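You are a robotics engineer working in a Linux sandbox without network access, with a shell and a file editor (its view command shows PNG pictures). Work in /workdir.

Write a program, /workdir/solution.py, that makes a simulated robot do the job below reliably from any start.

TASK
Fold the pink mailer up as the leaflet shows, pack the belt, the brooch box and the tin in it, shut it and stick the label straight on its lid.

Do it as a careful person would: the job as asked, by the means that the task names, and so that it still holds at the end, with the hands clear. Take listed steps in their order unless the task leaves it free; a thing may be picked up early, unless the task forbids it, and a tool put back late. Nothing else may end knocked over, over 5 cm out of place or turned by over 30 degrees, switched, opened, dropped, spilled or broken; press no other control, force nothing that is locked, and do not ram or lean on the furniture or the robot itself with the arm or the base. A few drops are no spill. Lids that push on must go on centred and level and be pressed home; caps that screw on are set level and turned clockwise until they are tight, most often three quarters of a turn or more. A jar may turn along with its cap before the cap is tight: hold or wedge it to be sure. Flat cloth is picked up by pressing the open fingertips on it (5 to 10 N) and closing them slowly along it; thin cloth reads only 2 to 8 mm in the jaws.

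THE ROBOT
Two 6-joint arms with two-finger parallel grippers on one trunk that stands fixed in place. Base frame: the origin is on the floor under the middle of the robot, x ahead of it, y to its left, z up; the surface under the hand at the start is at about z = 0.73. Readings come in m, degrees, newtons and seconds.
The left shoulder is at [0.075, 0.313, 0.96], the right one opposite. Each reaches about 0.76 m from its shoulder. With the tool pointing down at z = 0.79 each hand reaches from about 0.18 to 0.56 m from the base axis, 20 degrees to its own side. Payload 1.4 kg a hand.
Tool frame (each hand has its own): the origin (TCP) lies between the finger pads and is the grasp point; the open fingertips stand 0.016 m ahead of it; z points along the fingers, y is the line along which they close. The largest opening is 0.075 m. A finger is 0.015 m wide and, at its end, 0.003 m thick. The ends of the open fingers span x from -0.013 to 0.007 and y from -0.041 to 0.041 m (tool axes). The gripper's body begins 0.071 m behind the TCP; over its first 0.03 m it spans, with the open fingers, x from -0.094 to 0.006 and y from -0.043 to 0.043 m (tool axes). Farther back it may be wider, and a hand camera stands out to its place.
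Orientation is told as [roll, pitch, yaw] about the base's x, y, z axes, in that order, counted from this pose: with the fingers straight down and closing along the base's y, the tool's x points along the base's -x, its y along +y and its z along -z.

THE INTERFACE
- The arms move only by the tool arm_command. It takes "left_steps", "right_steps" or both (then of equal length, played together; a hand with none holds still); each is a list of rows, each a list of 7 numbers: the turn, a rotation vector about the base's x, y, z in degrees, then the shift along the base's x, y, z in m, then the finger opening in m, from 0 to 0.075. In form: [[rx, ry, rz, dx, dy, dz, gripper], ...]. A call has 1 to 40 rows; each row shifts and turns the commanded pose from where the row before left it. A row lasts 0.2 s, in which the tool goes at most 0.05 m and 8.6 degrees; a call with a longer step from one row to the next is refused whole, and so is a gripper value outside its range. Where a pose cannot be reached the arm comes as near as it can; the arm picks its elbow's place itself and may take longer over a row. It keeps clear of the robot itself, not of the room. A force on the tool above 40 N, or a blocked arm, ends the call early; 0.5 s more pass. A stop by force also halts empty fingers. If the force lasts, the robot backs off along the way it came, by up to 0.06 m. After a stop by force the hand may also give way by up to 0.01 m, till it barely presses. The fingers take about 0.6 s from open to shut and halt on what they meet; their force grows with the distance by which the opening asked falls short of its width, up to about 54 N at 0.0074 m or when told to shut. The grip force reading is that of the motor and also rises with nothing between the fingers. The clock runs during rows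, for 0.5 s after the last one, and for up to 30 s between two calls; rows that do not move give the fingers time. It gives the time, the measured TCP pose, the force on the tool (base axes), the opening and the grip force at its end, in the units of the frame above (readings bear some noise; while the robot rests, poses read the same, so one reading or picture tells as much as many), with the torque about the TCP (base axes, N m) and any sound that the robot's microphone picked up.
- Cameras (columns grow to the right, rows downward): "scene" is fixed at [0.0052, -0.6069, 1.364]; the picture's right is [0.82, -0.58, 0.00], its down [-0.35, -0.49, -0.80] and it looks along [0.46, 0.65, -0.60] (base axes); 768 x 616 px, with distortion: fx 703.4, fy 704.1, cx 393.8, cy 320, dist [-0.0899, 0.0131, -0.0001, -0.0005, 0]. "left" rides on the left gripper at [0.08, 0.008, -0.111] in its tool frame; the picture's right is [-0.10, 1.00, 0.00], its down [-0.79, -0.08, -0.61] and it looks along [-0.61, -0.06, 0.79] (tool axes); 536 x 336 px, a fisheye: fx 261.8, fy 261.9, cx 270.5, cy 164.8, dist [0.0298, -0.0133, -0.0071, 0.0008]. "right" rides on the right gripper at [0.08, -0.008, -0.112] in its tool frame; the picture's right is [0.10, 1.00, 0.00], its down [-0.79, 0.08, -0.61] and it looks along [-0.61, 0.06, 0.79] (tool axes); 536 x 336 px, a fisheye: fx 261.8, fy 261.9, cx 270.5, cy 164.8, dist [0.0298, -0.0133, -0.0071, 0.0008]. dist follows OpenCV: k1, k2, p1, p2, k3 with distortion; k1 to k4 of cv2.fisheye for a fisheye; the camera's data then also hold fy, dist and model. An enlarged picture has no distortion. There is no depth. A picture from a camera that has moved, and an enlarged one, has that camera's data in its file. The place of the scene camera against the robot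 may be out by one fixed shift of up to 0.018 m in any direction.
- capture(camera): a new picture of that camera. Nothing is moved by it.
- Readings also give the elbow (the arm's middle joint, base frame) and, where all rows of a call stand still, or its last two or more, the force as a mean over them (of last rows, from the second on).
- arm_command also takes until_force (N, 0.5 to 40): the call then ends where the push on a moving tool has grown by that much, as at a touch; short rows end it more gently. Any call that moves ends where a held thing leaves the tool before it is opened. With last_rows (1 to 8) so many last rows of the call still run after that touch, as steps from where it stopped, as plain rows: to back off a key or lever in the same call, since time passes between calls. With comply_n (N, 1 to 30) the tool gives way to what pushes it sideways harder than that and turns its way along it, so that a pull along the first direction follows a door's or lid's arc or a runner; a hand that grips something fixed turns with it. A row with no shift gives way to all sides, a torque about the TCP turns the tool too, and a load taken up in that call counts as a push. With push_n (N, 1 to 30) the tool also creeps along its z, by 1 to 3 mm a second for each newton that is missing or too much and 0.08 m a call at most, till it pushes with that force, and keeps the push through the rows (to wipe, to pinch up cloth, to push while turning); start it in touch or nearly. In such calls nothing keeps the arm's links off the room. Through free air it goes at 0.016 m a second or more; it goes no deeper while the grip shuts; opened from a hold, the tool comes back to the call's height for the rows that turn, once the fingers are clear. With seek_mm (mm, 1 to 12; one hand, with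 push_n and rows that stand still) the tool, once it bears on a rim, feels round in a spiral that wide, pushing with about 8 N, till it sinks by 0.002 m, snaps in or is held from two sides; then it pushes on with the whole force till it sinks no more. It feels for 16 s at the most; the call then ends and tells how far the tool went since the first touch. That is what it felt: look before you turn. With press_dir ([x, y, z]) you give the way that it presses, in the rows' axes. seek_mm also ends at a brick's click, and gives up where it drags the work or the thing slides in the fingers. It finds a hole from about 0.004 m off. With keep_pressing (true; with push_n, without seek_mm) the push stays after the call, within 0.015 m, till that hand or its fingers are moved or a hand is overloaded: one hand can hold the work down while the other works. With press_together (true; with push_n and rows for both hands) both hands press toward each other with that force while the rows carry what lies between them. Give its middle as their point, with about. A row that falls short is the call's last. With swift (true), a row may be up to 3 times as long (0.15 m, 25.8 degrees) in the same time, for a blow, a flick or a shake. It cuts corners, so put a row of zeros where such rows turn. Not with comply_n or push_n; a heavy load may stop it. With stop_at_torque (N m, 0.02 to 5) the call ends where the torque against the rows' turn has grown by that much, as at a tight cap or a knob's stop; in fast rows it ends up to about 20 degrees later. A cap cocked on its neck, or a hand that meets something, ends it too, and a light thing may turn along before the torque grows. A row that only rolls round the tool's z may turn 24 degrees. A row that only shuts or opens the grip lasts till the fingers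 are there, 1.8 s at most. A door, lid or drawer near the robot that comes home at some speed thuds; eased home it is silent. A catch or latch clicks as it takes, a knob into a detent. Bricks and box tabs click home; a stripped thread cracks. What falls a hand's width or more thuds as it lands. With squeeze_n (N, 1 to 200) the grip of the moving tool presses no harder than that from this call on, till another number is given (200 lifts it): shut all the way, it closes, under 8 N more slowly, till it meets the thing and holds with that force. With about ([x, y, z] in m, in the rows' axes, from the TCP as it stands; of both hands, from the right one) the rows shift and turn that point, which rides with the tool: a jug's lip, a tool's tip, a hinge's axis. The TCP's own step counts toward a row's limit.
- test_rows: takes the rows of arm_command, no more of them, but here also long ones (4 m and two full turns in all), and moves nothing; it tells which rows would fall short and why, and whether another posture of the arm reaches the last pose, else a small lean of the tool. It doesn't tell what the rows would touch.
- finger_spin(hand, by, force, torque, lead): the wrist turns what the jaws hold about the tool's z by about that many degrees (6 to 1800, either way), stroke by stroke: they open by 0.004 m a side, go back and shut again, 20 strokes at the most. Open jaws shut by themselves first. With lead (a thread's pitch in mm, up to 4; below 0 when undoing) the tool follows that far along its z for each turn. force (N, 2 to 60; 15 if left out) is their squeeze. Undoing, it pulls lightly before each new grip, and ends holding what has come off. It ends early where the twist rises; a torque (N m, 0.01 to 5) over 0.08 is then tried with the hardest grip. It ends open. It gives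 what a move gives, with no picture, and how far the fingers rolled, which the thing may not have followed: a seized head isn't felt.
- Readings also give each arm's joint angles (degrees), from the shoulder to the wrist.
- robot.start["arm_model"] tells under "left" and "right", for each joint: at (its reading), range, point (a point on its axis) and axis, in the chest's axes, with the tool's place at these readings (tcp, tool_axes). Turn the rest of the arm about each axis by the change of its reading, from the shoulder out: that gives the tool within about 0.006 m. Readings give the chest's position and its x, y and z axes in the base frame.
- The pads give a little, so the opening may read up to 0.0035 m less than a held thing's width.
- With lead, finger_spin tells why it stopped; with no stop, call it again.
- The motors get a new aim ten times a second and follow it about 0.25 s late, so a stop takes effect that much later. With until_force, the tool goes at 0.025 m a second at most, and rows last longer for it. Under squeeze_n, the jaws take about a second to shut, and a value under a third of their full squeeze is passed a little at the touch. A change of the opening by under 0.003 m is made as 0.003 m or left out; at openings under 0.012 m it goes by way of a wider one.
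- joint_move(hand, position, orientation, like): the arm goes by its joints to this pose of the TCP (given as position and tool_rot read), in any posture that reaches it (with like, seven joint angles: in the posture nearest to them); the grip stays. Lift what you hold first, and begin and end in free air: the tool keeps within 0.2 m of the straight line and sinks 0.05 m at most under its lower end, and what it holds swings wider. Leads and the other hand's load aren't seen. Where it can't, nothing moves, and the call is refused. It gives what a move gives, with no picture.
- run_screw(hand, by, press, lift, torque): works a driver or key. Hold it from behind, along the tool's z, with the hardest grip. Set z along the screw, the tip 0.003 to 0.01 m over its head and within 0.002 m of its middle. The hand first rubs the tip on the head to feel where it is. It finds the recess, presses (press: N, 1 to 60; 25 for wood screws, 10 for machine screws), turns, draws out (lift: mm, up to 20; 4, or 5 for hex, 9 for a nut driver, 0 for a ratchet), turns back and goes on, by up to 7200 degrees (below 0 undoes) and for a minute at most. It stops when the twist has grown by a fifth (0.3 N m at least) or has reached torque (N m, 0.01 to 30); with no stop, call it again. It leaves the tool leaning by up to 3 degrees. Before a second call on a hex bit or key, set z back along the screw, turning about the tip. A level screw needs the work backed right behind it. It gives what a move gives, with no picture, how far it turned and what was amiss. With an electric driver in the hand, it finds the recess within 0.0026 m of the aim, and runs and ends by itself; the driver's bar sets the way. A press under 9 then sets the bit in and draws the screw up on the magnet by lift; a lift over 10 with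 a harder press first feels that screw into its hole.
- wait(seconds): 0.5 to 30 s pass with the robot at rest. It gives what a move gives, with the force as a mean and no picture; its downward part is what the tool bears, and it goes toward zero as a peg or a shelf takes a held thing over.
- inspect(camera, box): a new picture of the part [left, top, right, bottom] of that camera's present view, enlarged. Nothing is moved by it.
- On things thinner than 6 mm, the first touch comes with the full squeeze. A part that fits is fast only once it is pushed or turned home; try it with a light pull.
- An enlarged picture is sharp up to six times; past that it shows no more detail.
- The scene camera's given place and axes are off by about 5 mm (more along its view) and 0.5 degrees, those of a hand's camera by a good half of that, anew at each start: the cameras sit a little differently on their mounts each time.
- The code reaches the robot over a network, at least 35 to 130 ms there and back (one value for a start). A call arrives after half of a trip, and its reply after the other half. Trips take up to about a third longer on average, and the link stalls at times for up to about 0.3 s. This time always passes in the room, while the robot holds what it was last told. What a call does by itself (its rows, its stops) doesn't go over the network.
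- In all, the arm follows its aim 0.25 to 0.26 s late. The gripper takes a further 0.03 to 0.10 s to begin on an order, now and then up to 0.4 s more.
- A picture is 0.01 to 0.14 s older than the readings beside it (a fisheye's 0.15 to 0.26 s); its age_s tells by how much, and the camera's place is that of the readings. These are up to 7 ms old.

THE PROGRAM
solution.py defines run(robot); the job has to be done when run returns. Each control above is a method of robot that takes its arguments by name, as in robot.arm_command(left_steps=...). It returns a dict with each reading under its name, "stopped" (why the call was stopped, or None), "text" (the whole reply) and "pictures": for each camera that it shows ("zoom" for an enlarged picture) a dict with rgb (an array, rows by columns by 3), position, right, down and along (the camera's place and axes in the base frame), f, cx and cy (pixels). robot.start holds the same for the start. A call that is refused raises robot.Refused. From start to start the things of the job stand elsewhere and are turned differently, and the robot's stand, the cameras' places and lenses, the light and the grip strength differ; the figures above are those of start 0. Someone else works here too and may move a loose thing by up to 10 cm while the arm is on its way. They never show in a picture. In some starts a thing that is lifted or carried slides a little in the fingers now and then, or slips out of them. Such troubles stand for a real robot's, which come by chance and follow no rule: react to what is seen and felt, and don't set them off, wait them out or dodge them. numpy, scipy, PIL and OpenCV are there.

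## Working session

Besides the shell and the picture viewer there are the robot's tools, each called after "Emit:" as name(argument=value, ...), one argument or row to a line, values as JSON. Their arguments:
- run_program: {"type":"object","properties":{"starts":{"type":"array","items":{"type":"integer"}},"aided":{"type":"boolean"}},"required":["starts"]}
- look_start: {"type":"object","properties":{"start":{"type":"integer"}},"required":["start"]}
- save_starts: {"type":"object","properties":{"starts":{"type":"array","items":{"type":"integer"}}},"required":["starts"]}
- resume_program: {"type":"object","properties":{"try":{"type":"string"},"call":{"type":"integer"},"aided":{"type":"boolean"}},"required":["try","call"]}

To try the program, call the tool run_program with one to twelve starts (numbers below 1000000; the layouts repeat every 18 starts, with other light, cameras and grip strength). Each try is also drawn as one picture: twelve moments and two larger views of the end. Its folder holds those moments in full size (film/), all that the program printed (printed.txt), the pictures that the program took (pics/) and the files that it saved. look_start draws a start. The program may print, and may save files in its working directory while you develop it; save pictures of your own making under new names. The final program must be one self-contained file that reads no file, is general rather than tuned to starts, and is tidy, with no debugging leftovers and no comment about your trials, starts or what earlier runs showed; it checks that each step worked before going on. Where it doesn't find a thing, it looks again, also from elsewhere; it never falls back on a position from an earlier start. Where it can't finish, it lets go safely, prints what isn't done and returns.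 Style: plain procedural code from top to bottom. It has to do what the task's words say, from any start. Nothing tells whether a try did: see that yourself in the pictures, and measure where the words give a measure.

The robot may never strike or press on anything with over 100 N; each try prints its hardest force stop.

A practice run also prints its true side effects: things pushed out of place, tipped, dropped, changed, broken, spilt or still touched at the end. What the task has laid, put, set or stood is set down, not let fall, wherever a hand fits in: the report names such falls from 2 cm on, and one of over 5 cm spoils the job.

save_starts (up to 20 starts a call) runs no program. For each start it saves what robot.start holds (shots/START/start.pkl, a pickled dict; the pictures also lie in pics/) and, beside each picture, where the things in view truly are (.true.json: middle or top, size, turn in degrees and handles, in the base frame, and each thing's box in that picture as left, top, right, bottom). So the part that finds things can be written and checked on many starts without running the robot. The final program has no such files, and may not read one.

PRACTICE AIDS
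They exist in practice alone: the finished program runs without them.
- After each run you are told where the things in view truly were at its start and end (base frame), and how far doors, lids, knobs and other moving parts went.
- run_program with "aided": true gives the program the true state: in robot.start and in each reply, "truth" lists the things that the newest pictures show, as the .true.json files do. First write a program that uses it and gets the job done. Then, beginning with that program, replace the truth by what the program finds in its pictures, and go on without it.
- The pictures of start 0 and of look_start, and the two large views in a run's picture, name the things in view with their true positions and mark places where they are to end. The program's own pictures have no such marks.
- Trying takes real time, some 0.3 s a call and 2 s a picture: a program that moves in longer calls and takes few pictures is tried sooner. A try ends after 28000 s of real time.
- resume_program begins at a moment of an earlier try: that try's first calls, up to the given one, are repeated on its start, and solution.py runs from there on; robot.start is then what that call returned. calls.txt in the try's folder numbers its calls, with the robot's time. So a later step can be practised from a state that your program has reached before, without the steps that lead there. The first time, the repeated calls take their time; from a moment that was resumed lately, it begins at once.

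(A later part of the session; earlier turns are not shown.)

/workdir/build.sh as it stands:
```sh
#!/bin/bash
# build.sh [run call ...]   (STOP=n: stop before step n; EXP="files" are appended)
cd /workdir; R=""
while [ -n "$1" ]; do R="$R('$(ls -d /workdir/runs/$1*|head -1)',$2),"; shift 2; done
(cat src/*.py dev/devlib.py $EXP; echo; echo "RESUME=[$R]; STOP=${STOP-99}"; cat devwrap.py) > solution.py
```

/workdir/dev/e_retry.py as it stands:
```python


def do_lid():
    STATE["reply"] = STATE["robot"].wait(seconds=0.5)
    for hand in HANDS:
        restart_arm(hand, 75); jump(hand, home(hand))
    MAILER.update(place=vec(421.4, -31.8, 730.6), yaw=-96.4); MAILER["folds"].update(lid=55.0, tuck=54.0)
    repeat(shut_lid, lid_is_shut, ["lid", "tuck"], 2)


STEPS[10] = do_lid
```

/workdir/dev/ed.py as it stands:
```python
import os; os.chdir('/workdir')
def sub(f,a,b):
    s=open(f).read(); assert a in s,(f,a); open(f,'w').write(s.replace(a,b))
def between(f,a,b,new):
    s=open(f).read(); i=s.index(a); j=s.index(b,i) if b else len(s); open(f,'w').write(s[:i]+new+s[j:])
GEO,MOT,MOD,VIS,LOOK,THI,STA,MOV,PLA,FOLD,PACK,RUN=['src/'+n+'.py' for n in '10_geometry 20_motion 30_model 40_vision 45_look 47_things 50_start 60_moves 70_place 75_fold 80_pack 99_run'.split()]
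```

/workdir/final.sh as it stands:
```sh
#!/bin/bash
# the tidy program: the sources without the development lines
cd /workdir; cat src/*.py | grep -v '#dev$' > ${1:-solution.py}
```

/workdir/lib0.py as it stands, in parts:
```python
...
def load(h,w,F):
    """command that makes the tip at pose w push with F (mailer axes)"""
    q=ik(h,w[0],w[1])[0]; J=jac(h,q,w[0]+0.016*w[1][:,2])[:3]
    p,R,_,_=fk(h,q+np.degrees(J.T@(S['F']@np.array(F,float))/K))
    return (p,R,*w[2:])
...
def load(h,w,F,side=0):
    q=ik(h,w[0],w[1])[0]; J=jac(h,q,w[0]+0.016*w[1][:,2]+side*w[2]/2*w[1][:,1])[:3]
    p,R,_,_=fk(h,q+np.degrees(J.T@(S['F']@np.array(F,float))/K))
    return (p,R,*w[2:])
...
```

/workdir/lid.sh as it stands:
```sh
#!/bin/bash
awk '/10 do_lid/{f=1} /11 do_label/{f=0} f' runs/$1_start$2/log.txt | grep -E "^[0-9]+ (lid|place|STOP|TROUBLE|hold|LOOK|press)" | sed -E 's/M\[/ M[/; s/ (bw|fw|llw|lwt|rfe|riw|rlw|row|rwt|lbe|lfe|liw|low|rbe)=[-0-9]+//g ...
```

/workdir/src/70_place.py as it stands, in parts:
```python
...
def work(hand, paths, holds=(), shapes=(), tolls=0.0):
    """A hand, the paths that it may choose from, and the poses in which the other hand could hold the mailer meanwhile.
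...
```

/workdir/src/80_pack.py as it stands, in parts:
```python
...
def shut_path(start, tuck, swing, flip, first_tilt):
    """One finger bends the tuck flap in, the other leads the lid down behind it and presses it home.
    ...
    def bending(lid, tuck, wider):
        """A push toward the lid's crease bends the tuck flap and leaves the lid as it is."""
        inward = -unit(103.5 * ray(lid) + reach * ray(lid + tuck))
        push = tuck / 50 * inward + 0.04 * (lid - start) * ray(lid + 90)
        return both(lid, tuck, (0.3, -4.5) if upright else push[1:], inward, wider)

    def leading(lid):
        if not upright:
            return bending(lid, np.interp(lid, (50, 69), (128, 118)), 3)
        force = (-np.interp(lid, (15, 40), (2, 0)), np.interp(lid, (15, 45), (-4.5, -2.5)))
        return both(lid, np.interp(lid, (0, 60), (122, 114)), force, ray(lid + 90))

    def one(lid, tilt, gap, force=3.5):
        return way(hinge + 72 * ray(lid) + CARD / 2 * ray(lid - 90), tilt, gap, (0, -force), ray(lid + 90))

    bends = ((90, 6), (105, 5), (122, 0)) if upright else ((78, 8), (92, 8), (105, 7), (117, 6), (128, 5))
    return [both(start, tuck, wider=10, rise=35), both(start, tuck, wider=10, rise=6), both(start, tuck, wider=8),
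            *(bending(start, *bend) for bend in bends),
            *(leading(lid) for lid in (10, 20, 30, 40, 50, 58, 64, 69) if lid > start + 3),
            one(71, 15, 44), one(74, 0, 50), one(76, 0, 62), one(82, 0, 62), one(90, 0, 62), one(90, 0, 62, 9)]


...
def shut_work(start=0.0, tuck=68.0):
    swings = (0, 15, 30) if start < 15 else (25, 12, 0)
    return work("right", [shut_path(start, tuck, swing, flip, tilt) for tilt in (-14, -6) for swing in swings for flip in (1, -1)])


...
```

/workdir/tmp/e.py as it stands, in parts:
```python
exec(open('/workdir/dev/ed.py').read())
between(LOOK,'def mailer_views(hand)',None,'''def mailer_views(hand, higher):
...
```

Emit:
resume_program(
  try="103_start1016",
  call=1584,
  aided=true,
)

```text
start 1016: the program ran to its end; ended at 2157 s after 112 calls; force stops 0; side effects: none; picture: runs/107_start1016/film.png
truly, at the start (base frame, m): pink mailer middle [0.501, -0.044, 0.731], turned -52.0 degrees; belt middle [0.577, 0.314, 0.744], turned 40.0 degrees; pink mailer inside top [0.504, -0.042, 0.733], turned -52.0 degrees; brooch box middle [0.525, 0.375, 0.744], turned 44.0 degrees; tin middle [0.473, 0.436, 0.744], turned 40.0 degrees; label middle [0.479, -0.348, 0.805], turned -80.0 degrees; label feeder middle [0.523, -0.34, 0.767], turned -80.0 degrees; order tray middle [0.525, 0.375, 0.736], turned 40.0 degrees; pink mailer right front ear middle [0.501, -0.181, 0.731], turned to -0.0 degrees (shut 90.0, open 0.0); pink mailer front wall middle [0.434, -0.096, 0.731], turned to 0.0 degrees (shut 90.0, open 0.0)
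truly, at the end (base frame, m): label middle [0.479, -0.348, 0.805], turned -80.0 degrees; label feeder middle [0.523, -0.34, 0.767], turned -80.0 degrees; pink mailer right wall top middle [0.391, -0.111, 0.793], turned to 89.1 degrees (shut 90.0, open 0.0); pink mailer right outer wall middle [0.391, -0.114, 0.762], turned to 89.5 degrees (shut 90.0, open 0.0); pink mailer right inner wall middle [0.391, -0.107, 0.763], turned to 90.3 degrees (shut 90.0, open 0.0); pink mailer right lid wing middle [0.393, -0.102, 0.768], turned to 91.7 degrees (shut 90.0, open 0.0); order tray middle [0.525, 0.375, 0.736], turned 40.0 degrees; pink mailer left wall top middle [0.405, 0.059, 0.793], turned to 88.0 degrees (shut 90.0, open 0.0); pink mailer left outer wall middle [0.405, 0.062, 0.762], turned to 89.5 degrees (shut 90.0, open 0.0); pink mailer lid middle [0.398, -0.026, 0.79], turned to 91.4 degrees (shut 90.0, open 0.0); pink mailer front wall middle [0.344, -0.022, 0.762], turned to 89.3 degrees (shut 90.0, open 0.0); pink mailer tuck flap middle [0.347, -0.022, 0.761], turned to 88.2 degrees (shut 90.0, open 0.0); pink mailer left inner wall middle [0.404, 0.055, 0.763], turned to 91.4 degrees (shut 90.0, open 0.0); pink mailer left lid wing middle [0.405, 0.051, 0.768], turned to 89.1 degrees (shut 90.0, open 0.0); pink mailer back wall middle [0.451, -0.03, 0.762], turned to 91.1 degrees (shut 90.0, open 0.0)
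truly, parts that move: pink mailer right front ear turns from 90 (shut) to 0 (open) degrees: -0 at the start, -0 to -0 on the way, -0 at the end; pink mailer front wall turns from 90 (shut) to 0 (open) degrees: 0 at the start, 0 to 90.9 on the way, 89.3 at the end; pink mailer right wall top turns from 90 (shut) to 0 (open) degrees: 89.1 at the start, 89.1 to 89.1 on the way, 89.1 at the end; pink mailer right lid wing turns from 90 (shut) to 0 (open) degrees: 91.7 at the start, 91.7 to 91.7 on the way, 91.7 at the end; pink mailer right outer wall turns from 90 (shut) to 0 (open) degrees: 89.6 at the start, 89.5 to 89.6 on the way, 89.5 at the end; pink mailer right inner wall turns from 90 (shut) to 0 (open) degrees: 90.2 at the start, 90.2 to 90.3 on the way, 90.3 at the end; pink mailer tuck flap turns from 90 (shut) to 0 (open) degrees: 55.1 at the start, 55.1 to 129.4 on the way, 88.2 at the end; pink mailer left wall top turns from 90 (shut) to 0 (open) degrees: 88 at the start, 88 to 88 on the way, 88 at the end
```

```bash
cd /workdir; sed -E 's/ (bw|fw|llw|lwt|rfe|riw|rlw|row|rwt|lbe|lfe|liw|low|rbe)=[-0-9]+//g; s/ +/ /g' runs/107_start1016/log.txt | grep -v "lid prop" | cut -c1-130 | head -70
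```

```text
1551 ===== 10 do_lid t=1822 real=1
1554 plan left 27.3
1568 settle left 3 [0.1 0.2 1.1]
1584 settle right 3 [ 0.7 -0.2 0.5]
1589 lid 57.0 lag -1.6 extra 0.0 r aim [-15. -35.5 111.4] is [-12.6 -34.2 110.2] M[414 -24 731] -94 t0 l=54 t=79
1592 lid 57.0 lag -0.3 extra 0.0 r aim [-15. -27.4 104.2] is [-12.8 -27.4 103.3] M[414 -24 731] -94 t0 l=54 t=94
1595 lid 57.0 lag -0.2 extra 0.0 r aim [-15. -20.1 98.7] is [-12.8 -20.1 98. ] M[414 -24 731] -94 t0 l=55 t=106
1598 lid 51.4 lag 1.1 extra 0.0 r aim [-15. -13.6 94.9] is [-13. -15. 93.9] M[414 -24 731] -94 t0 l=56 t=118
1601 lid 46.6 lag 1.2 extra 0.2 r aim [-15. -8. 92.6] is [-12.9 -9.9 90. ] M[414 -24 731] -94 t0 l=57 t=129
1604 lid 46.6 lag 0.5 extra 0.3 r aim [-15. -13.4 85.5] is [-12.9 -14. 84.2] M[414 -24 731] -94 t0 l=62 t=128
1607 lid 49.6 lag -0.3 extra 0.4 r aim [-15. -15.2 77.5] is [-13.1 -14.9 77.1] M[414 -24 731] -94 t0 l=67 t=125
1610 lid 54.8 lag 0.6 extra 0.3 r aim [-15. -15.2 70.4] is [-13.2 -15.7 68.9] M[413 -24 732] -94 t0 l=71 t=122
1612 STOP stopped in row 5 (right hand): the held thing left the tool; the comma
1615 lid 43.3 lag -0.8 extra 0.4 r aim [-15. -34.8 81.7] is [-14.6 -32.8 80.1] M[401 -25 731] -95 t0 l=69 t=122
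1618 lid 50.0 lag -6.1 extra 0.3 r aim [-15. -39.8 83.8] is [-12.6 -39.6 77.3] M[399 -25 731] -95 t0 l=78 t=100
1621 lid 61.8 lag -6.3 extra 0.0 r aim [-15. -46.5 81.4] is [-11.1 -46.5 74.9] M[398 -26 731] -95 t0 l=81 t=98
1624 lid 61.8 lag -4.3 extra 0.0 r aim [-15. -48.1 74. ] is [-11.3 -47.3 69.6] M[398 -26 731] -95 t0 l=86 t=94
1627 lid 61.4 lag 0.1 extra 0.0 r aim [-15. -49. 64.] is [-11.4 -47.3 64.1] M[398 -26 731] -95 t0 l=91 t=88
1635 lid end r aim [-15. -49. 64.] is [-12.4 -46.9 64.2] M[398 -26 731] -95 t0 l=91 t=88
1663 LOOK 6 c=0.95 moved 5.4,-16.1,0.2 l:86 t:84 | err 1.2,-1.6,0.9 | M[398 -26 731] -95 t0 l=91 t=88
1663 saved
1663 ===== 11 do_label t=2154 real=72
```

```bash
cd /workdir && python3 - <<'EOF'
exec(open('/workdir/dev/ed.py').read())
sub(PACK,'''    bends = ((90, 6), (105, 5), (122, 0)) if upright else ((78, 8), (92, 8), (105, 7), (117, 6), (128, 5))
''','''    if upright:
        bends, lids, gap = ((90, 6), (105, 5), (122, 0)), (10, 20, 30, 40, 50, 58, 64, 69), 44
    else:
        bends, lids, gap = ((78, 8), (92, 8), (105, 7), (117, 6), (128, 5)), (30, 40, 50, 58, 65), 51
''')
sub(PACK,'''            *(bending(start, *bend) for bend in bends),
            *(leading(lid) for lid in (10, 20, 30, 40, 50, 58, 64, 69) if lid > start + 3),
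            one(71, 15, 44), one(74, 0, 50),''','''            *(bending(start, *bend) for bend in bends), *(leading(lid) for lid in lids if lid > start + 3),
            one(71, 15, gap), one(74, 0, gap + 6),''')
sub(PACK,'''    return work("right", [shut_path(start, tuck, swing, flip, tilt) for tilt in (-14, -6) for swing in swings for flip in (1, -1)])''','''    return work("right", [shut_path(start, tuck, swing, flip, tilt) for tilt, swing, flip in product((-14, -6), swings, (1, -1))])''')
EOF
EXP=dev/e_retry.py ./build.sh 104_start1016 1551
```

```text
(no output)
```

Emit:
resume_program(
  try="103_start1016",
  call=1584,
  aided=true,
)

```text
start 1016: the program ran to its end; ended at 2289 s after 237 calls; force stops 0; side effects: none; picture: runs/108_start1016/film.png
truly, at the start (base frame, m): pink mailer middle [0.501, -0.044, 0.731], turned -52.0 degrees; belt middle [0.577, 0.314, 0.744], turned 40.0 degrees; pink mailer inside top [0.504, -0.042, 0.733], turned -52.0 degrees; brooch box middle [0.525, 0.375, 0.744], turned 44.0 degrees; tin middle [0.473, 0.436, 0.744], turned 40.0 degrees; label middle [0.479, -0.348, 0.805], turned -80.0 degrees; label feeder middle [0.523, -0.34, 0.767], turned -80.0 degrees; order tray middle [0.525, 0.375, 0.736], turned 40.0 degrees; pink mailer right front ear middle [0.501, -0.181, 0.731], turned to -0.0 degrees (shut 90.0, open 0.0); pink mailer front wall middle [0.434, -0.096, 0.731], turned to 0.0 degrees (shut 90.0, open 0.0)
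truly, at the end (base frame, m): label middle [0.402, -0.053, 0.792], turned -94.0 degrees; label feeder middle [0.523, -0.34, 0.767], turned -80.0 degrees; pink mailer right wall top middle [0.396, -0.112, 0.793], turned to 89.1 degrees (shut 90.0, open 0.0); pink mailer right outer wall middle [0.396, -0.116, 0.762], turned to 89.5 degrees (shut 90.0, open 0.0); pink mailer right inner wall middle [0.396, -0.109, 0.763], turned to 90.3 degrees (shut 90.0, open 0.0); pink mailer right lid wing middle [0.397, -0.104, 0.768], turned to 91.6 degrees (shut 90.0, open 0.0); order tray middle [0.525, 0.375, 0.736], turned 40.0 degrees; pink mailer left wall top middle [0.407, 0.058, 0.793], turned to 87.9 degrees (shut 90.0, open 0.0); pink mailer front wall middle [0.347, -0.024, 0.762], turned to 89.2 degrees (shut 90.0, open 0.0); pink mailer lid middle [0.402, -0.027, 0.79], turned to 91.3 degrees (shut 90.0, open 0.0); pink mailer tuck flap middle [0.35, -0.024, 0.761], turned to 88.2 degrees (shut 90.0, open 0.0); pink mailer left outer wall middle [0.407, 0.061, 0.762], turned to 89.5 degrees (shut 90.0, open 0.0); pink mailer left inner wall middle [0.407, 0.054, 0.763], turned to 91.4 degrees (shut 90.0, open 0.0); pink mailer left lid wing middle [0.407, 0.049, 0.768], turned to 90.4 degrees (shut 90.0, open 0.0); pink mailer back wall middle [0.455, -0.031, 0.762], turned to 91.2 degrees (shut 90.0, open 0.0)
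truly, parts that move: pink mailer right front ear turns from 90 (shut) to 0 (open) degrees: -0 at the start, -0 to 89.5 on the way, 89.5 at the end; pink mailer front wall turns from 90 (shut) to 0 (open) degrees: 0 at the start, 0 to 90.9 on the way, 89.2 at the end; pink mailer right wall top turns from 90 (shut) to 0 (open) degrees: 89.1 at the start, 89.1 to 89.1 on the way, 89.1 at the end; pink mailer right lid wing turns from 90 (shut) to 0 (open) degrees: 91.7 at the start, 91.6 to 91.7 on the way, 91.6 at the end; pink mailer right outer wall turns from 90 (shut) to 0 (open) degrees: 89.6 at the start, 89.5 to 89.6 on the way, 89.5 at the end; pink mailer right inner wall turns from 90 (shut) to 0 (open) degrees: 90.2 at the start, 90.2 to 90.3 on the way, 90.3 at the end; pink mailer tuck flap turns from 90 (shut) to 0 (open) degrees: 55.1 at the start, 55.1 to 129.7 on the way, 88.2 at the end; pink mailer left wall top turns from 90 (shut) to 0 (open) degrees: 88 at the start, 87.9 to 88 on the way, 87.9 at the end
```

```bash
cd /workdir; sed -E 's/ (bw|fw|llw|lwt|rfe|riw|rlw|row|rwt|lbe|lfe|liw|low|rbe)=[-0-9]+//g; s/ +/ /g' runs/108_start1016/log.txt | grep -v "lid prop" | cut -c1-130 | head -50
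```

```text
1551 ===== 10 do_lid t=1822 real=1
1554 plan left 27.3
1568 settle left 3 [ 2.6 -0.9 1.9]
1584 settle right 3 [ 0.7 -0. -0. ]
1589 lid 56.6 lag -1.3 extra 0.0 r aim [-15. -35.5 111.4] is [-12.7 -34.2 110.9] M[414 -24 731] -94 t0 l=53 t=80
1592 lid 56.6 lag -0.7 extra 0.0 r aim [-15. -27.4 104.2] is [-12.6 -26.7 103.9] M[414 -24 731] -94 t0 l=54 t=95
1595 lid 56.6 lag 0.1 extra 0.0 r aim [-15. -20.1 98.7] is [-12.8 -20.4 97.8] M[414 -24 731] -94 t0 l=55 t=106
1598 lid 51.8 lag 1.2 extra 0.0 r aim [-15. -13.6 94.9] is [-12.9 -15.1 93.7] M[414 -24 731] -94 t0 l=56 t=118
1601 lid 45.9 lag 1.4 extra 0.2 r aim [-15. -8. 92.6] is [-12.9 -10. 90.9] M[414 -24 731] -94 t0 l=57 t=130
1604 lid 45.9 lag 0.4 extra 0.4 r aim [-15. -13.4 85.5] is [-13.2 -13.9 84.8] M[414 -24 731] -94 t0 l=62 t=128
1607 lid 51.1 lag -1.0 extra 0.4 r aim [-15. -15.3 76.1] is [-13.3 -14.3 76.1] M[414 -24 731] -94 t0 l=67 t=125
1610 lid 51.1 lag -7.0 extra 0.3 r aim [-15. -38.2 80.8] is [ -9.7 -40. 74. ] M[403 -27 731] -93 t0 l=76 t=101
1613 lid 57.0 lag -5.5 extra 0.0 r aim [-15. -43.3 83.8] is [ -9.5 -42.3 77.8] M[403 -27 731] -93 t0 l=78 t=100
1616 lid 62.2 lag -6.6 extra 0.0 r aim [-15. -46.5 81.4] is [-10.4 -44.7 74.2] M[403 -27 731] -93 t0 l=82 t=97
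1619 lid 62.2 lag -3.0 extra 0.0 r aim [-15. -48.1 74. ] is [-10.8 -45.7 70.7] M[403 -27 731] -93 t0 l=84 t=95
1622 lid 62.2 lag -0.3 extra 0.0 r aim [-15. -49. 64.] is [-10.8 -45.8 63.7] M[403 -27 731] -93 t0 l=91 t=88
1629 lid end r aim [-15. -49. 64.] is [-11.9 -45.4 63.9] M[403 -27 731] -93 t0 l=91 t=88
1656 LOOK 6 c=0.95 moved 6.4,-10.9,1.6 l:90 t:82 | err 1.5,-1.5,0.3 | M[403 -27 731] -93 t0 l=91 t=88
1656 saved
1656 ===== 11 do_label t=2148 real=62
1659 spot label 1 [ 477.7 -359.2 806.1] -81.2 1.0 off [ 2.1 -0.1] 1
1659 place 53.1 [409.9 -36.9 730.6] -94.8 0
1671 settle right 3 [-1.6 2. 0.1]
1678 settle right 2 [ 0.6 -0.1 -0.6]
1681 shut label [315.5 94.4 81.9] from tip [24. 4. 2.] 14.8 0 gap 0.4
1684 lifted label [316.6 93.4 129.9] from tip [ 19. 2. -12.] 14.8 35 gap 0.4
1695 settle right 3 [-0.1 1.8 -0.1]
1697 over label [ 22.2 8.6 105.9] from tip [ 20. -0. -16.] 0.8 36 gap 0.4
1699 hold left 5.3
1709 press l aim [23. 22. 64.3] is [24.7 19.9 64.9] M[402 -27 731] -94 t0 l=91 t=88
1760 end label [24.5 1.7 61.9] from tip [ 159. 319. -147.] 0.8 3 gap 74.7
1763 spot label 1 [411.9 -60.6 793.1] -96.1 1.0 off [2.3 0.9] 0
1788 LOOK 6 c=0.94 moved -0.7,-1.0,-0.6 | err 0.7,-0.5,0.7 | M[401 -27 731] -94 t0 l=91 t=88
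1788 saved
1788 ===== 12 t=2289 real=153
```

```bash
cd /workdir && ./final.sh && python3 dev/lint.py solution.py; awk 'length>130' solution.py; cat > tmp/eq.py <<'EOF'
import pickle,numpy as np
def lib(f):
    g={}; exec(open(f).read(),g)
    S=pickle.load(open('/workdir/runs/104_start1016/state_1551.pkl','rb'))
    for k,v in S['g'].items():
        if k in g: g[k].clear(); g[k].update(v)
    return g
a,b=lib('/workdir/runs/103_start1007/solution.py'),lib('/workdir/solution.py')
for start,tuck in((0.,68.),(6.,56.)):
    A,B=a['shut_work'](start,tuck),b['shut_work'](start,tuck)
    print(max(np.abs(np.asarray(w[k])-v[k]).max() for p,q in zip(A['paths'],B['paths']) for w,v in zip(p,q,strict=True) for k in w))
for start,tuck,lid in((55.,100.,68),(30.,68.,33),(40.,68.,43)):
    b['MAILER']['folds'].update(lid=lid,tuck=tuck); p=b['best_path'](b['shut_work'](start,tuck)); print(len(p),[round(w['gap']) for w in p])
EOF
python3 tmp/eq.py; diff runs/103_start1007/solution.py solution.py | grep -c '^[<>]'
```

```text
unused top ['run']
twice set()
unused local play {'step'}
unused local fit_place {'score'}
unused local whiteness {'r'}
blank runs 0 long 0 trailing 0
0.0
0.0
15 [60, 60, 58, 57, 59, 56, 52, 46, 51, 51, 57, 62, 62, 62, 62]
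18 [54, 54, 52, 55, 56, 54, 50, 44, 43, 44, 47, 51, 51, 57, 62, 62, 62, 62]
17 [55, 55, 53, 56, 57, 55, 51, 45, 44, 47, 51, 51, 57, 62, 62, 62, 62]
94
```

Emit:
run_program(
  starts=[1019,1020,1021,1022,1023,1024,1025,1026,1027,1028,1029,1034],
)

```text
start 1019: the program ran to its end; ended at 2144 s after 1705 calls; force stops 0; side effects: none; picture: runs/109_start1019/film.png
truly, at the start (base frame, m): pink mailer middle [0.459, -0.152, 0.731], turned -127.0 degrees; belt middle [0.475, 0.192, 0.744], turned -64.0 degrees; pink mailer inside top [0.462, -0.154, 0.733], turned -127.0 degrees; brooch box middle [0.547, 0.226, 0.744], turned -60.0 degrees; tin middle [0.619, 0.261, 0.744], turned -64.0 degrees; label middle [0.475, -0.451, 0.805], turned -90.0 degrees; pink mailer right front ear middle [0.328, -0.189, 0.731], turned to -0.0 degrees (shut 90.0, open 0.0); pink mailer right outer wall middle [0.388, -0.247, 0.731], turned to -0.0 degrees (shut 90.0, open 0.0); pink mailer right wall top middle [0.368, -0.274, 0.731], turned to 0.0 degrees (shut 90.0, open 0.0); pink mailer front wall middle [0.392, -0.102, 0.731], turned to 0.0 degrees (shut 90.0, open 0.0); pink mailer right inner wall middle [0.348, -0.301, 0.731], turned to 0.0 degrees (shut 90.0, open 0.0); pink mailer right back ear middle [0.461, -0.289, 0.731], turned to 0.0 degrees (shut 90.0, open 0.0); pink mailer back wall middle [0.527, -0.203, 0.731], turned to -0.0 degrees (shut 90.0, open 0.0); pink mailer left front ear middle [0.458, -0.015, 0.731], turned to -0.0 degrees (shut 90.0, open 0.0); pink mailer left outer wall middle [0.53, -0.057, 0.731], turned to -0.0 degrees (shut 90.0, open 0.0); pink mailer right lid wing middle [0.534, -0.332, 0.731], turned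 to 0.0 degrees (shut 90.0, open 0.0)
truly, at the end (base frame, m): label middle [0.379, -0.051, 0.792], turned -94.0 degrees; pink mailer right wall top middle [0.375, -0.116, 0.793], turned to 89.0 degrees (shut 90.0, open 0.0); label feeder middle [0.52, -0.452, 0.767], turned -90.0 degrees; pink mailer right outer wall middle [0.375, -0.119, 0.762], turned to 89.5 degrees (shut 90.0, open 0.0); pink mailer right inner wall middle [0.375, -0.112, 0.763], turned to 90.3 degrees (shut 90.0, open 0.0); pink mailer right lid wing middle [0.376, -0.108, 0.768], turned to 89.2 degrees (shut 90.0, open 0.0); pink mailer left wall top middle [0.385, 0.054, 0.793], turned to 86.8 degrees (shut 90.0, open 0.0); pink mailer left outer wall middle [0.385, 0.057, 0.762], turned to 89.6 degrees (shut 90.0, open 0.0); order tray middle [0.547, 0.226, 0.736], turned -64.0 degrees; pink mailer left inner wall middle [0.385, 0.05, 0.763], turned to 92.5 degrees (shut 90.0, open 0.0); pink mailer left lid wing middle [0.386, 0.046, 0.768], turned to 89.2 degrees (shut 90.0, open 0.0); pink mailer lid middle [0.38, -0.031, 0.79], turned to 91.4 degrees (shut 90.0, open 0.0); pink mailer front wall middle [0.326, -0.028, 0.762], turned to 89.3 degrees (shut 90.0, open 0.0); pink mailer back wall middle [0.433, -0.034, 0.762], turned to 91.1 degrees (shut 90.0, open 0.0)
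truly, parts that move: pink mailer right front ear turns from 90 (shut) to 0 (open) degrees: -0 at the start, -4.5 to 160.1 on the way, 89.5 at the end; pink mailer right outer wall turns from 90 (shut) to 0 (open) degrees: -0 at the start, -0 to 90.4 on the way, 89.5 at the end; pink mailer right wall top turns from 90 (shut) to 0 (open) degrees: 0 at the start, -0.4 to 98.3 on the way, 89 at the end; pink mailer front wall turns from 90 (shut) to 0 (open) degrees: 0 at the start, 0 to 137 on the way, 89.3 at the end; pink mailer right inner wall turns from 90 (shut) to 0 (open) degrees: 0 at the start, 0 to 108.8 on the way, 90.3 at the end; pink mailer right back ear turns from 90 (shut) to 0 (open) degrees: 0 at the start, -10.2 to 149.4 on the way, 89.5 at the end; pink mailer back wall turns from 90 (shut) to 0 (open) degrees: -0 at the start, -0 to 141.1 on the way, 91.1 at the end; pink mailer left front ear turns from 90 (shut) to 0 (open) degrees: -0 at the start, -4.5 to 161.4 on the way, 89.5 at the end
The mailer is folded, packed, shut and labelled.

start 1020: the program ran to its end; ended at 2172 s after 1636 calls; force stops 0; side effects: none; picture: runs/109_start1020/film.png
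truly, at the start (base frame, m): pink mailer middle [0.312, -0.157, 0.731], turned -88.0 degrees; belt middle [0.277, 0.217, 0.744], turned -90.0 degrees; pink mailer inside top [0.316, -0.157, 0.733], turned -88.0 degrees; brooch box middle [0.357, 0.217, 0.744], turned -86.0 degrees; tin middle [0.437, 0.218, 0.744], turned -90.0 degrees; label middle [0.313, -0.47, 0.805], turned -100.0 degrees; pink mailer front wall middle [0.228, -0.161, 0.731], turned to 0.0 degrees (shut 90.0, open 0.0); pink mailer left inner wall middle [0.304, 0.029, 0.731], turned to 0.0 degrees (shut 90.0, open 0.0); pink mailer back wall middle [0.396, -0.153, 0.731], turned to -0.0 degrees (shut 90.0, open 0.0); pink mailer right outer wall middle [0.317, -0.276, 0.731], turned to -0.0 degrees (shut 90.0, open 0.0); pink mailer left outer wall middle [0.307, -0.038, 0.731], turned to -0.0 degrees (shut 90.0, open 0.0); pink mailer left wall top middle [0.305, -0.004, 0.731], turned to 0.0 degrees (shut 90.0, open 0.0); pink mailer right front ear middle [0.233, -0.269, 0.731], turned to -0.0 degrees (shut 90.0, open 0.0); pink mailer left front ear middle [0.224, -0.052, 0.731], turned to -0.0 degrees (shut 90.0, open 0.0); pink mailer right back ear middle [0.4, -0.262, 0.731], turned to 0.0 degrees (shut 90.0, open 0.0); pink mailer left back ear middle [0.39, -0.045, 0.731], turned to 0.0 degrees (shut 90.0, open 0.0)
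truly, at the end (base frame, m): label middle [0.388, -0.064, 0.792], turned -87.0 degrees; label feeder middle [0.357, -0.478, 0.767], turned -100.0 degrees; order tray middle [0.357, 0.218, 0.736], turned -89.0 degrees; pink mailer right wall top middle [0.386, -0.126, 0.793], turned to 90.0 degrees (shut 90.0, open 0.0); pink mailer right outer wall middle [0.386, -0.129, 0.762], turned to 89.5 degrees (shut 90.0, open 0.0); pink mailer right inner wall middle [0.386, -0.122, 0.763], turned to 89.3 degrees (shut 90.0, open 0.0); pink mailer right lid wing middle [0.386, -0.117, 0.768], turned to 93.1 degrees (shut 90.0, open 0.0); pink mailer left wall top middle [0.375, 0.044, 0.793], turned to 88.4 degrees (shut 90.0, open 0.0); pink mailer left outer wall middle [0.375, 0.047, 0.762], turned to 89.5 degrees (shut 90.0, open 0.0); pink mailer left inner wall middle [0.375, 0.04, 0.763], turned to 90.9 degrees (shut 90.0, open 0.0); pink mailer left lid wing middle [0.377, 0.035, 0.768], turned to 91.8 degrees (shut 90.0, open 0.0); pink mailer front wall middle [0.326, -0.045, 0.762], turned to 89.3 degrees (shut 90.0, open 0.0); pink mailer lid middle [0.381, -0.041, 0.79], turned to 91.4 degrees (shut 90.0, open 0.0); pink mailer back wall middle [0.434, -0.038, 0.762], turned to 91.1 degrees (shut 90.0, open 0.0)
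truly, parts that move: pink mailer front wall turns from 90 (shut) to 0 (open) degrees: 0 at the start, 0 to 142.3 on the way, 89.3 at the end; pink mailer left inner wall turns from 90 (shut) to 0 (open) degrees: 0 at the start, 0 to 106.6 on the way, 90.9 at the end; pink mailer back wall turns from 90 (shut) to 0 (open) degrees: -0 at the start, -0 to 141.2 on the way, 91.1 at the end; pink mailer right outer wall turns from 90 (shut) to 0 (open) degrees: -0 at the start, -0 to 90.4 on the way, 89.5 at the end; pink mailer left outer wall turns from 90 (shut) to 0 (open) degrees: -0 at the start, -0.4 to 90.7 on the way, 89.5 at the end; pink mailer left wall top turns from 90 (shut) to 0 (open) degrees: 0 at the start, -0.1 to 93.8 on the way, 88.4 at the end; pink mailer right front ear turns from 90 (shut) to 0 (open) degrees: -0 at the start, -16.3 to 160.2 on the way, 89.5 at the end; pink mailer left front ear turns from 90 (shut) to 0 (open) degrees: -0 at the start, -16.3 to 160.6 on the way, 89.5 at the end
The mailer is folded, packed, shut and labelled.

start 1021: the program ran to its end; ended at 2187 s after 1665 calls; force stops 0; side effects: none; picture: runs/109_start1021/film.png
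truly, at the start (base frame, m): pink mailer middle [0.347, -0.066, 0.731], turned -88.0 degrees; belt middle [0.309, 0.276, 0.744], turned -87.0 degrees; pink mailer inside top [0.351, -0.066, 0.733], turned -88.0 degrees; brooch box middle [0.389, 0.281, 0.744], turned -83.0 degrees; tin middle [0.469, 0.285, 0.744], turned -87.0 degrees; label middle [0.414, -0.302, 0.805], turned -121.0 degrees; order tray middle [0.389, 0.281, 0.736], turned -87.0 degrees; pink mailer left inner wall middle [0.342, 0.12, 0.731], turned to 0.0 degrees (shut 90.0, open 0.0); pink mailer left wall top middle [0.343, 0.087, 0.731], turned to 0.0 degrees (shut 90.0, open 0.0); pink mailer left outer wall middle [0.344, 0.053, 0.731], turned to -0.0 degrees (shut 90.0, open 0.0); pink mailer front wall middle [0.263, -0.068, 0.731], turned to 0.0 degrees (shut 90.0, open 0.0); pink mailer left front ear middle [0.261, 0.041, 0.731], turned to -0.0 degrees (shut 90.0, open 0.0); pink mailer left back ear middle [0.427, 0.045, 0.731], turned to 0.0 degrees (shut 90.0, open 0.0); pink mailer right front ear middle [0.267, -0.177, 0.731], turned to -0.0 degrees (shut 90.0, open 0.0); pink mailer right outer wall middle [0.35, -0.185, 0.731], turned to -0.0 degrees (shut 90.0, open 0.0); pink mailer right wall top middle [0.351, -0.219, 0.731], turned to 0.0 degrees (shut 90.0, open 0.0)
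truly, at the end (base frame, m): label middle [0.367, -0.036, 0.792], turned -92.0 degrees; label feeder middle [0.453, -0.326, 0.767], turned -121.0 degrees; order tray middle [0.389, 0.281, 0.736], turned -87.0 degrees; pink mailer right wall top middle [0.364, -0.095, 0.793], turned to 90.3 degrees (shut 90.0, open 0.0); pink mailer right outer wall middle [0.364, -0.098, 0.762], turned to 89.5 degrees (shut 90.0, open 0.0); pink mailer right inner wall middle [0.364, -0.091, 0.762], turned to 89.0 degrees (shut 90.0, open 0.0); pink mailer right lid wing middle [0.365, -0.087, 0.768], turned to 89.7 degrees (shut 90.0, open 0.0); pink mailer left wall top middle [0.37, 0.075, 0.793], turned to 88.4 degrees (shut 90.0, open 0.0); pink mailer left outer wall middle [0.37, 0.079, 0.762], turned to 89.5 degrees (shut 90.0, open 0.0); pink mailer left inner wall middle [0.37, 0.072, 0.763], turned to 90.9 degrees (shut 90.0, open 0.0); pink mailer left lid wing middle [0.371, 0.067, 0.768], turned to 89.6 degrees (shut 90.0, open 0.0); pink mailer lid middle [0.367, -0.01, 0.79], turned to 91.3 degrees (shut 90.0, open 0.0); pink mailer front wall middle [0.313, -0.008, 0.762], turned to 89.2 degrees (shut 90.0, open 0.0); pink mailer back wall middle [0.42, -0.012, 0.762], turned to 91.2 degrees (shut 90.0, open 0.0)
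truly, parts that move: pink mailer left inner wall turns from 90 (shut) to 0 (open) degrees: 0 at the start, 0 to 108.5 on the way, 90.9 at the end; pink mailer left wall top turns from 90 (shut) to 0 (open) degrees: 0 at the start, -0.2 to 91.7 on the way, 88.4 at the end; pink mailer left outer wall turns from 90 (shut) to 0 (open) degrees: -0 at the start, -0.8 to 90.9 on the way, 89.5 at the end; pink mailer front wall turns from 90 (shut) to 0 (open) degrees: 0 at the start, 0 to 141.9 on the way, 89.2 at the end; pink mailer left front ear turns from 90 (shut) to 0 (open) degrees: -0 at the start, -14.5 to 161.3 on the way, 89.5 at the end; pink mailer left back ear turns from 90 (shut) to 0 (open) degrees: 0 at the start, -13.1 to 157 on the way, 89.5 at the end; pink mailer right front ear turns from 90 (shut) to 0 (open) degrees: -0 at the start, -14.5 to 161.6 on the way, 89.5 at the end; pink mailer right outer wall turns from 90 (shut) to 0 (open) degrees: -0 at the start, -0 to 90.4 on the way, 89.5 at the end
The mailer is folded, packed, shut and labelled.

start 1022: the program ran to its end; ended at 2391 s after 1887 calls; force stops 0; side effects: none; picture: runs/109_start1022/film.png
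truly, at the start (base frame, m): pink mailer middle [0.433, -0.158, 0.731], turned -78.0 degrees; belt middle [0.397, 0.133, 0.744], turned 3.0 degrees; pink mailer inside top [0.437, -0.157, 0.733], turned -78.0 degrees; brooch box middle [0.393, 0.213, 0.744], turned 7.0 degrees; tin middle [0.389, 0.293, 0.744], turned 3.0 degrees; label middle [0.428, -0.461, 0.805], turned -113.0 degrees; pink mailer front wall middle [0.351, -0.176, 0.731], turned to 0.0 degrees (shut 90.0, open 0.0); pink mailer left front ear middle [0.329, -0.069, 0.731], turned to -0.0 degrees (shut 90.0, open 0.0); order tray middle [0.393, 0.213, 0.736], turned 3.0 degrees; pink mailer left inner wall middle [0.394, 0.024, 0.731], turned to 0.0 degrees (shut 90.0, open 0.0); pink mailer left outer wall middle [0.408, -0.042, 0.731], turned to -0.0 degrees (shut 90.0, open 0.0); pink mailer right front ear middle [0.375, -0.282, 0.731], turned to -0.0 degrees (shut 90.0, open 0.0); pink mailer left wall top middle [0.401, -0.009, 0.731], turned to 0.0 degrees (shut 90.0, open 0.0); pink mailer right outer wall middle [0.458, -0.275, 0.731], turned to -0.0 degrees (shut 90.0, open 0.0); pink mailer back wall middle [0.516, -0.141, 0.731], turned to -0.0 degrees (shut 90.0, open 0.0); pink mailer left back ear middle [0.492, -0.035, 0.731], turned to 0.0 degrees (shut 90.0, open 0.0)
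truly, at the end (base frame, m): label middle [0.373, -0.044, 0.792], turned -92.0 degrees; label feeder middle [0.469, -0.479, 0.767], turned -113.0 degrees; order tray middle [0.393, 0.213, 0.736], turned 3.0 degrees; pink mailer right wall top middle [0.369, -0.108, 0.793], turned to 89.4 degrees (shut 90.0, open 0.0); pink mailer right outer wall middle [0.369, -0.111, 0.762], turned to 89.5 degrees (shut 90.0, open 0.0); pink mailer right inner wall middle [0.369, -0.104, 0.763], turned to 89.9 degrees (shut 90.0, open 0.0); pink mailer right lid wing middle [0.37, -0.099, 0.768], turned to 91.8 degrees (shut 90.0, open 0.0); pink mailer left wall top middle [0.374, 0.063, 0.793], turned to 89.0 degrees (shut 90.0, open 0.0); pink mailer left outer wall middle [0.374, 0.066, 0.762], turned to 89.5 degrees (shut 90.0, open 0.0); pink mailer left inner wall middle [0.374, 0.059, 0.763], turned to 90.3 degrees (shut 90.0, open 0.0); pink mailer left lid wing middle [0.375, 0.054, 0.768], turned to 91.2 degrees (shut 90.0, open 0.0); pink mailer lid middle [0.372, -0.023, 0.79], turned to 91.4 degrees (shut 90.0, open 0.0); pink mailer front wall middle [0.317, -0.021, 0.762], turned to 89.3 degrees (shut 90.0, open 0.0); pink mailer back wall middle [0.425, -0.024, 0.762], turned to 91.1 degrees (shut 90.0, open 0.0)
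truly, parts that move: pink mailer front wall turns from 90 (shut) to 0 (open) degrees: 0 at the start, 0 to 142.6 on the way, 89.3 at the end; pink mailer left front ear turns from 90 (shut) to 0 (open) degrees: -0 at the start, -17.3 to 163.5 on the way, 89.5 at the end; pink mailer left inner wall turns from 90 (shut) to 0 (open) degrees: 0 at the start, -0.1 to 107.7 on the way, 90.3 at the end; pink mailer left outer wall turns from 90 (shut) to 0 (open) degrees: -0 at the start, -0 to 90.6 on the way, 89.5 at the end; pink mailer right front ear turns from 90 (shut) to 0 (open) degrees: -0 at the start, -17.3 to 159.3 on the way, 89.5 at the end; pink mailer left wall top turns from 90 (shut) to 0 (open) degrees: 0 at the start, 0 to 97.2 on the way, 89 at the end; pink mailer right outer wall turns from 90 (shut) to 0 (open) degrees: -0 at the start, -0.1 to 90.4 on the way, 89.5 at the end; pink mailer back wall turns from 90 (shut) to 0 (open) degrees: -0 at the start, -0 to 141 on the way, 91.1 at the end
Trouble: the tin was not gripped squarely
The mailer is folded, packed, shut and labelled.

start 1023: the program ran to its end; ended at 2246 s after 1713 calls; force stops 0; side effects: none; picture: runs/109_start1023/film.png
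truly, at the start (base frame, m): pink mailer middle [0.377, -0.116, 0.731], turned -81.0 degrees; belt middle [0.529, 0.12, 0.744], turned -4.0 degrees; pink mailer inside top [0.381, -0.115, 0.733], turned -81.0 degrees; brooch box middle [0.535, 0.2, 0.744], turned 0.0 degrees; tin middle [0.54, 0.279, 0.744], turned -4.0 degrees; label middle [0.462, -0.37, 0.805], turned -107.0 degrees; pink mailer right outer wall middle [0.397, -0.233, 0.731], turned to -0.0 degrees (shut 90.0, open 0.0); pink mailer right front ear middle [0.313, -0.237, 0.731], turned to -0.0 degrees (shut 90.0, open 0.0); pink mailer front wall middle [0.294, -0.129, 0.731], turned to 0.0 degrees (shut 90.0, open 0.0); pink mailer right wall top middle [0.402, -0.267, 0.731], turned to 0.0 degrees (shut 90.0, open 0.0); pink mailer right back ear middle [0.477, -0.209, 0.731], turned to 0.0 degrees (shut 90.0, open 0.0); pink mailer back wall middle [0.461, -0.102, 0.731], turned to -0.0 degrees (shut 90.0, open 0.0); pink mailer right inner wall middle [0.408, -0.299, 0.731], turned to 0.0 degrees (shut 90.0, open 0.0); pink mailer left front ear middle [0.278, -0.022, 0.731], turned to -0.0 degrees (shut 90.0, open 0.0); pink mailer left outer wall middle [0.358, 0.002, 0.731], turned to -0.0 degrees (shut 90.0, open 0.0); pink mailer left back ear middle [0.442, 0.005, 0.731], turned to 0.0 degrees (shut 90.0, open 0.0)
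truly, at the end (base frame, m): label middle [0.392, -0.054, 0.792], turned -91.0 degrees; label feeder middle [0.505, -0.383, 0.767], turned -107.0 degrees; pink mailer right wall top middle [0.393, -0.116, 0.793], turned to 89.8 degrees (shut 90.0, open 0.0); pink mailer right outer wall middle [0.393, -0.119, 0.762], turned to 89.5 degrees (shut 90.0, open 0.0); pink mailer right inner wall middle [0.393, -0.112, 0.763], turned to 89.6 degrees (shut 90.0, open 0.0); pink mailer right lid wing middle [0.394, -0.107, 0.768], turned to 92.5 degrees (shut 90.0, open 0.0); pink mailer left wall top middle [0.398, 0.055, 0.793], turned to 89.4 degrees (shut 90.0, open 0.0); order tray middle [0.535, 0.2, 0.736], turned -4.0 degrees; pink mailer left outer wall middle [0.398, 0.058, 0.762], turned to 89.5 degrees (shut 90.0, open 0.0); pink mailer left inner wall middle [0.397, 0.051, 0.763], turned to 89.9 degrees (shut 90.0, open 0.0); pink mailer lid middle [0.396, -0.031, 0.79], turned to 91.3 degrees (shut 90.0, open 0.0); pink mailer front wall middle [0.341, -0.029, 0.762], turned to 89.2 degrees (shut 90.0, open 0.0); pink mailer tuck flap middle [0.344, -0.029, 0.761], turned to 88.3 degrees (shut 90.0, open 0.0); pink mailer back wall middle [0.449, -0.032, 0.762], turned to 91.2 degrees (shut 90.0, open 0.0)
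truly, parts that move: pink mailer right outer wall turns from 90 (shut) to 0 (open) degrees: -0 at the start, -0.2 to 90.4 on the way, 89.5 at the end; pink mailer right front ear turns from 90 (shut) to 0 (open) degrees: -0 at the start, -14.9 to 160.1 on the way, 89.5 at the end; pink mailer front wall turns from 90 (shut) to 0 (open) degrees: 0 at the start, -0.3 to 142.1 on the way, 89.2 at the end; pink mailer right wall top turns from 90 (shut) to 0 (open) degrees: 0 at the start, -0.5 to 98.2 on the way, 89.8 at the end; pink mailer right back ear turns from 90 (shut) to 0 (open) degrees: 0 at the start, -9.6 to 150.7 on the way, 89.5 at the end; pink mailer back wall turns from 90 (shut) to 0 (open) degrees: -0 at the start, -0 to 140.8 on the way, 91.2 at the end; pink mailer right inner wall turns from 90 (shut) to 0 (open) degrees: 0 at the start, 0 to 110 on the way, 89.6 at the end; pink mailer left front ear turns from 90 (shut) to 0 (open) degrees: -0 at the start, -14.9 to 158.7 on the way, 89.5 at the end
The mailer is folded, packed, shut and labelled.

start 1024: the program ran to its end; ended at 2061 s after 1653 calls; force stops 0; side effects: none; picture: runs/109_start1024/film.png
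truly, at the start (base frame, m): pink mailer middle [0.414, -0.095, 0.731], turned -99.0 degrees; belt middle [0.361, 0.319, 0.744], turned -96.0 degrees; pink mailer inside top [0.418, -0.096, 0.733], turned -99.0 degrees; brooch box middle [0.44, 0.311, 0.744], turned -92.0 degrees; tin middle [0.52, 0.304, 0.744], turned -96.0 degrees; label middle [0.493, -0.339, 0.805], turned -94.0 degrees; order tray middle [0.44, 0.311, 0.736], turned -96.0 degrees; pink mailer left inner wall middle [0.443, 0.089, 0.731], turned to 0.0 degrees (shut 90.0, open 0.0); label feeder middle [0.538, -0.342, 0.767], turned -94.0 degrees; pink mailer left front ear middle [0.349, 0.025, 0.731], turned to -0.0 degrees (shut 90.0, open 0.0); pink mailer right inner wall middle [0.384, -0.279, 0.731], turned to 0.0 degrees (shut 90.0, open 0.0); pink mailer left wall top middle [0.438, 0.056, 0.731], turned to 0.0 degrees (shut 90.0, open 0.0); pink mailer left outer wall middle [0.432, 0.022, 0.731], turned to -0.0 degrees (shut 90.0, open 0.0); pink mailer right wall top middle [0.389, -0.246, 0.731], turned to 0.0 degrees (shut 90.0, open 0.0); pink mailer right outer wall middle [0.395, -0.213, 0.731], turned to -0.0 degrees (shut 90.0, open 0.0); yellow t-shirt middle [0.635, -0.575, 0.736], its own corners (two of the hem, then the upper outer ends) [[0.469, -0.699, 0.732], [0.801, -0.699, 0.732], [0.704, -0.596, 0.735], [0.566, -0.591, 0.735]], the middle of its top edge [0.635, -0.675, 0.736], 51% lying open
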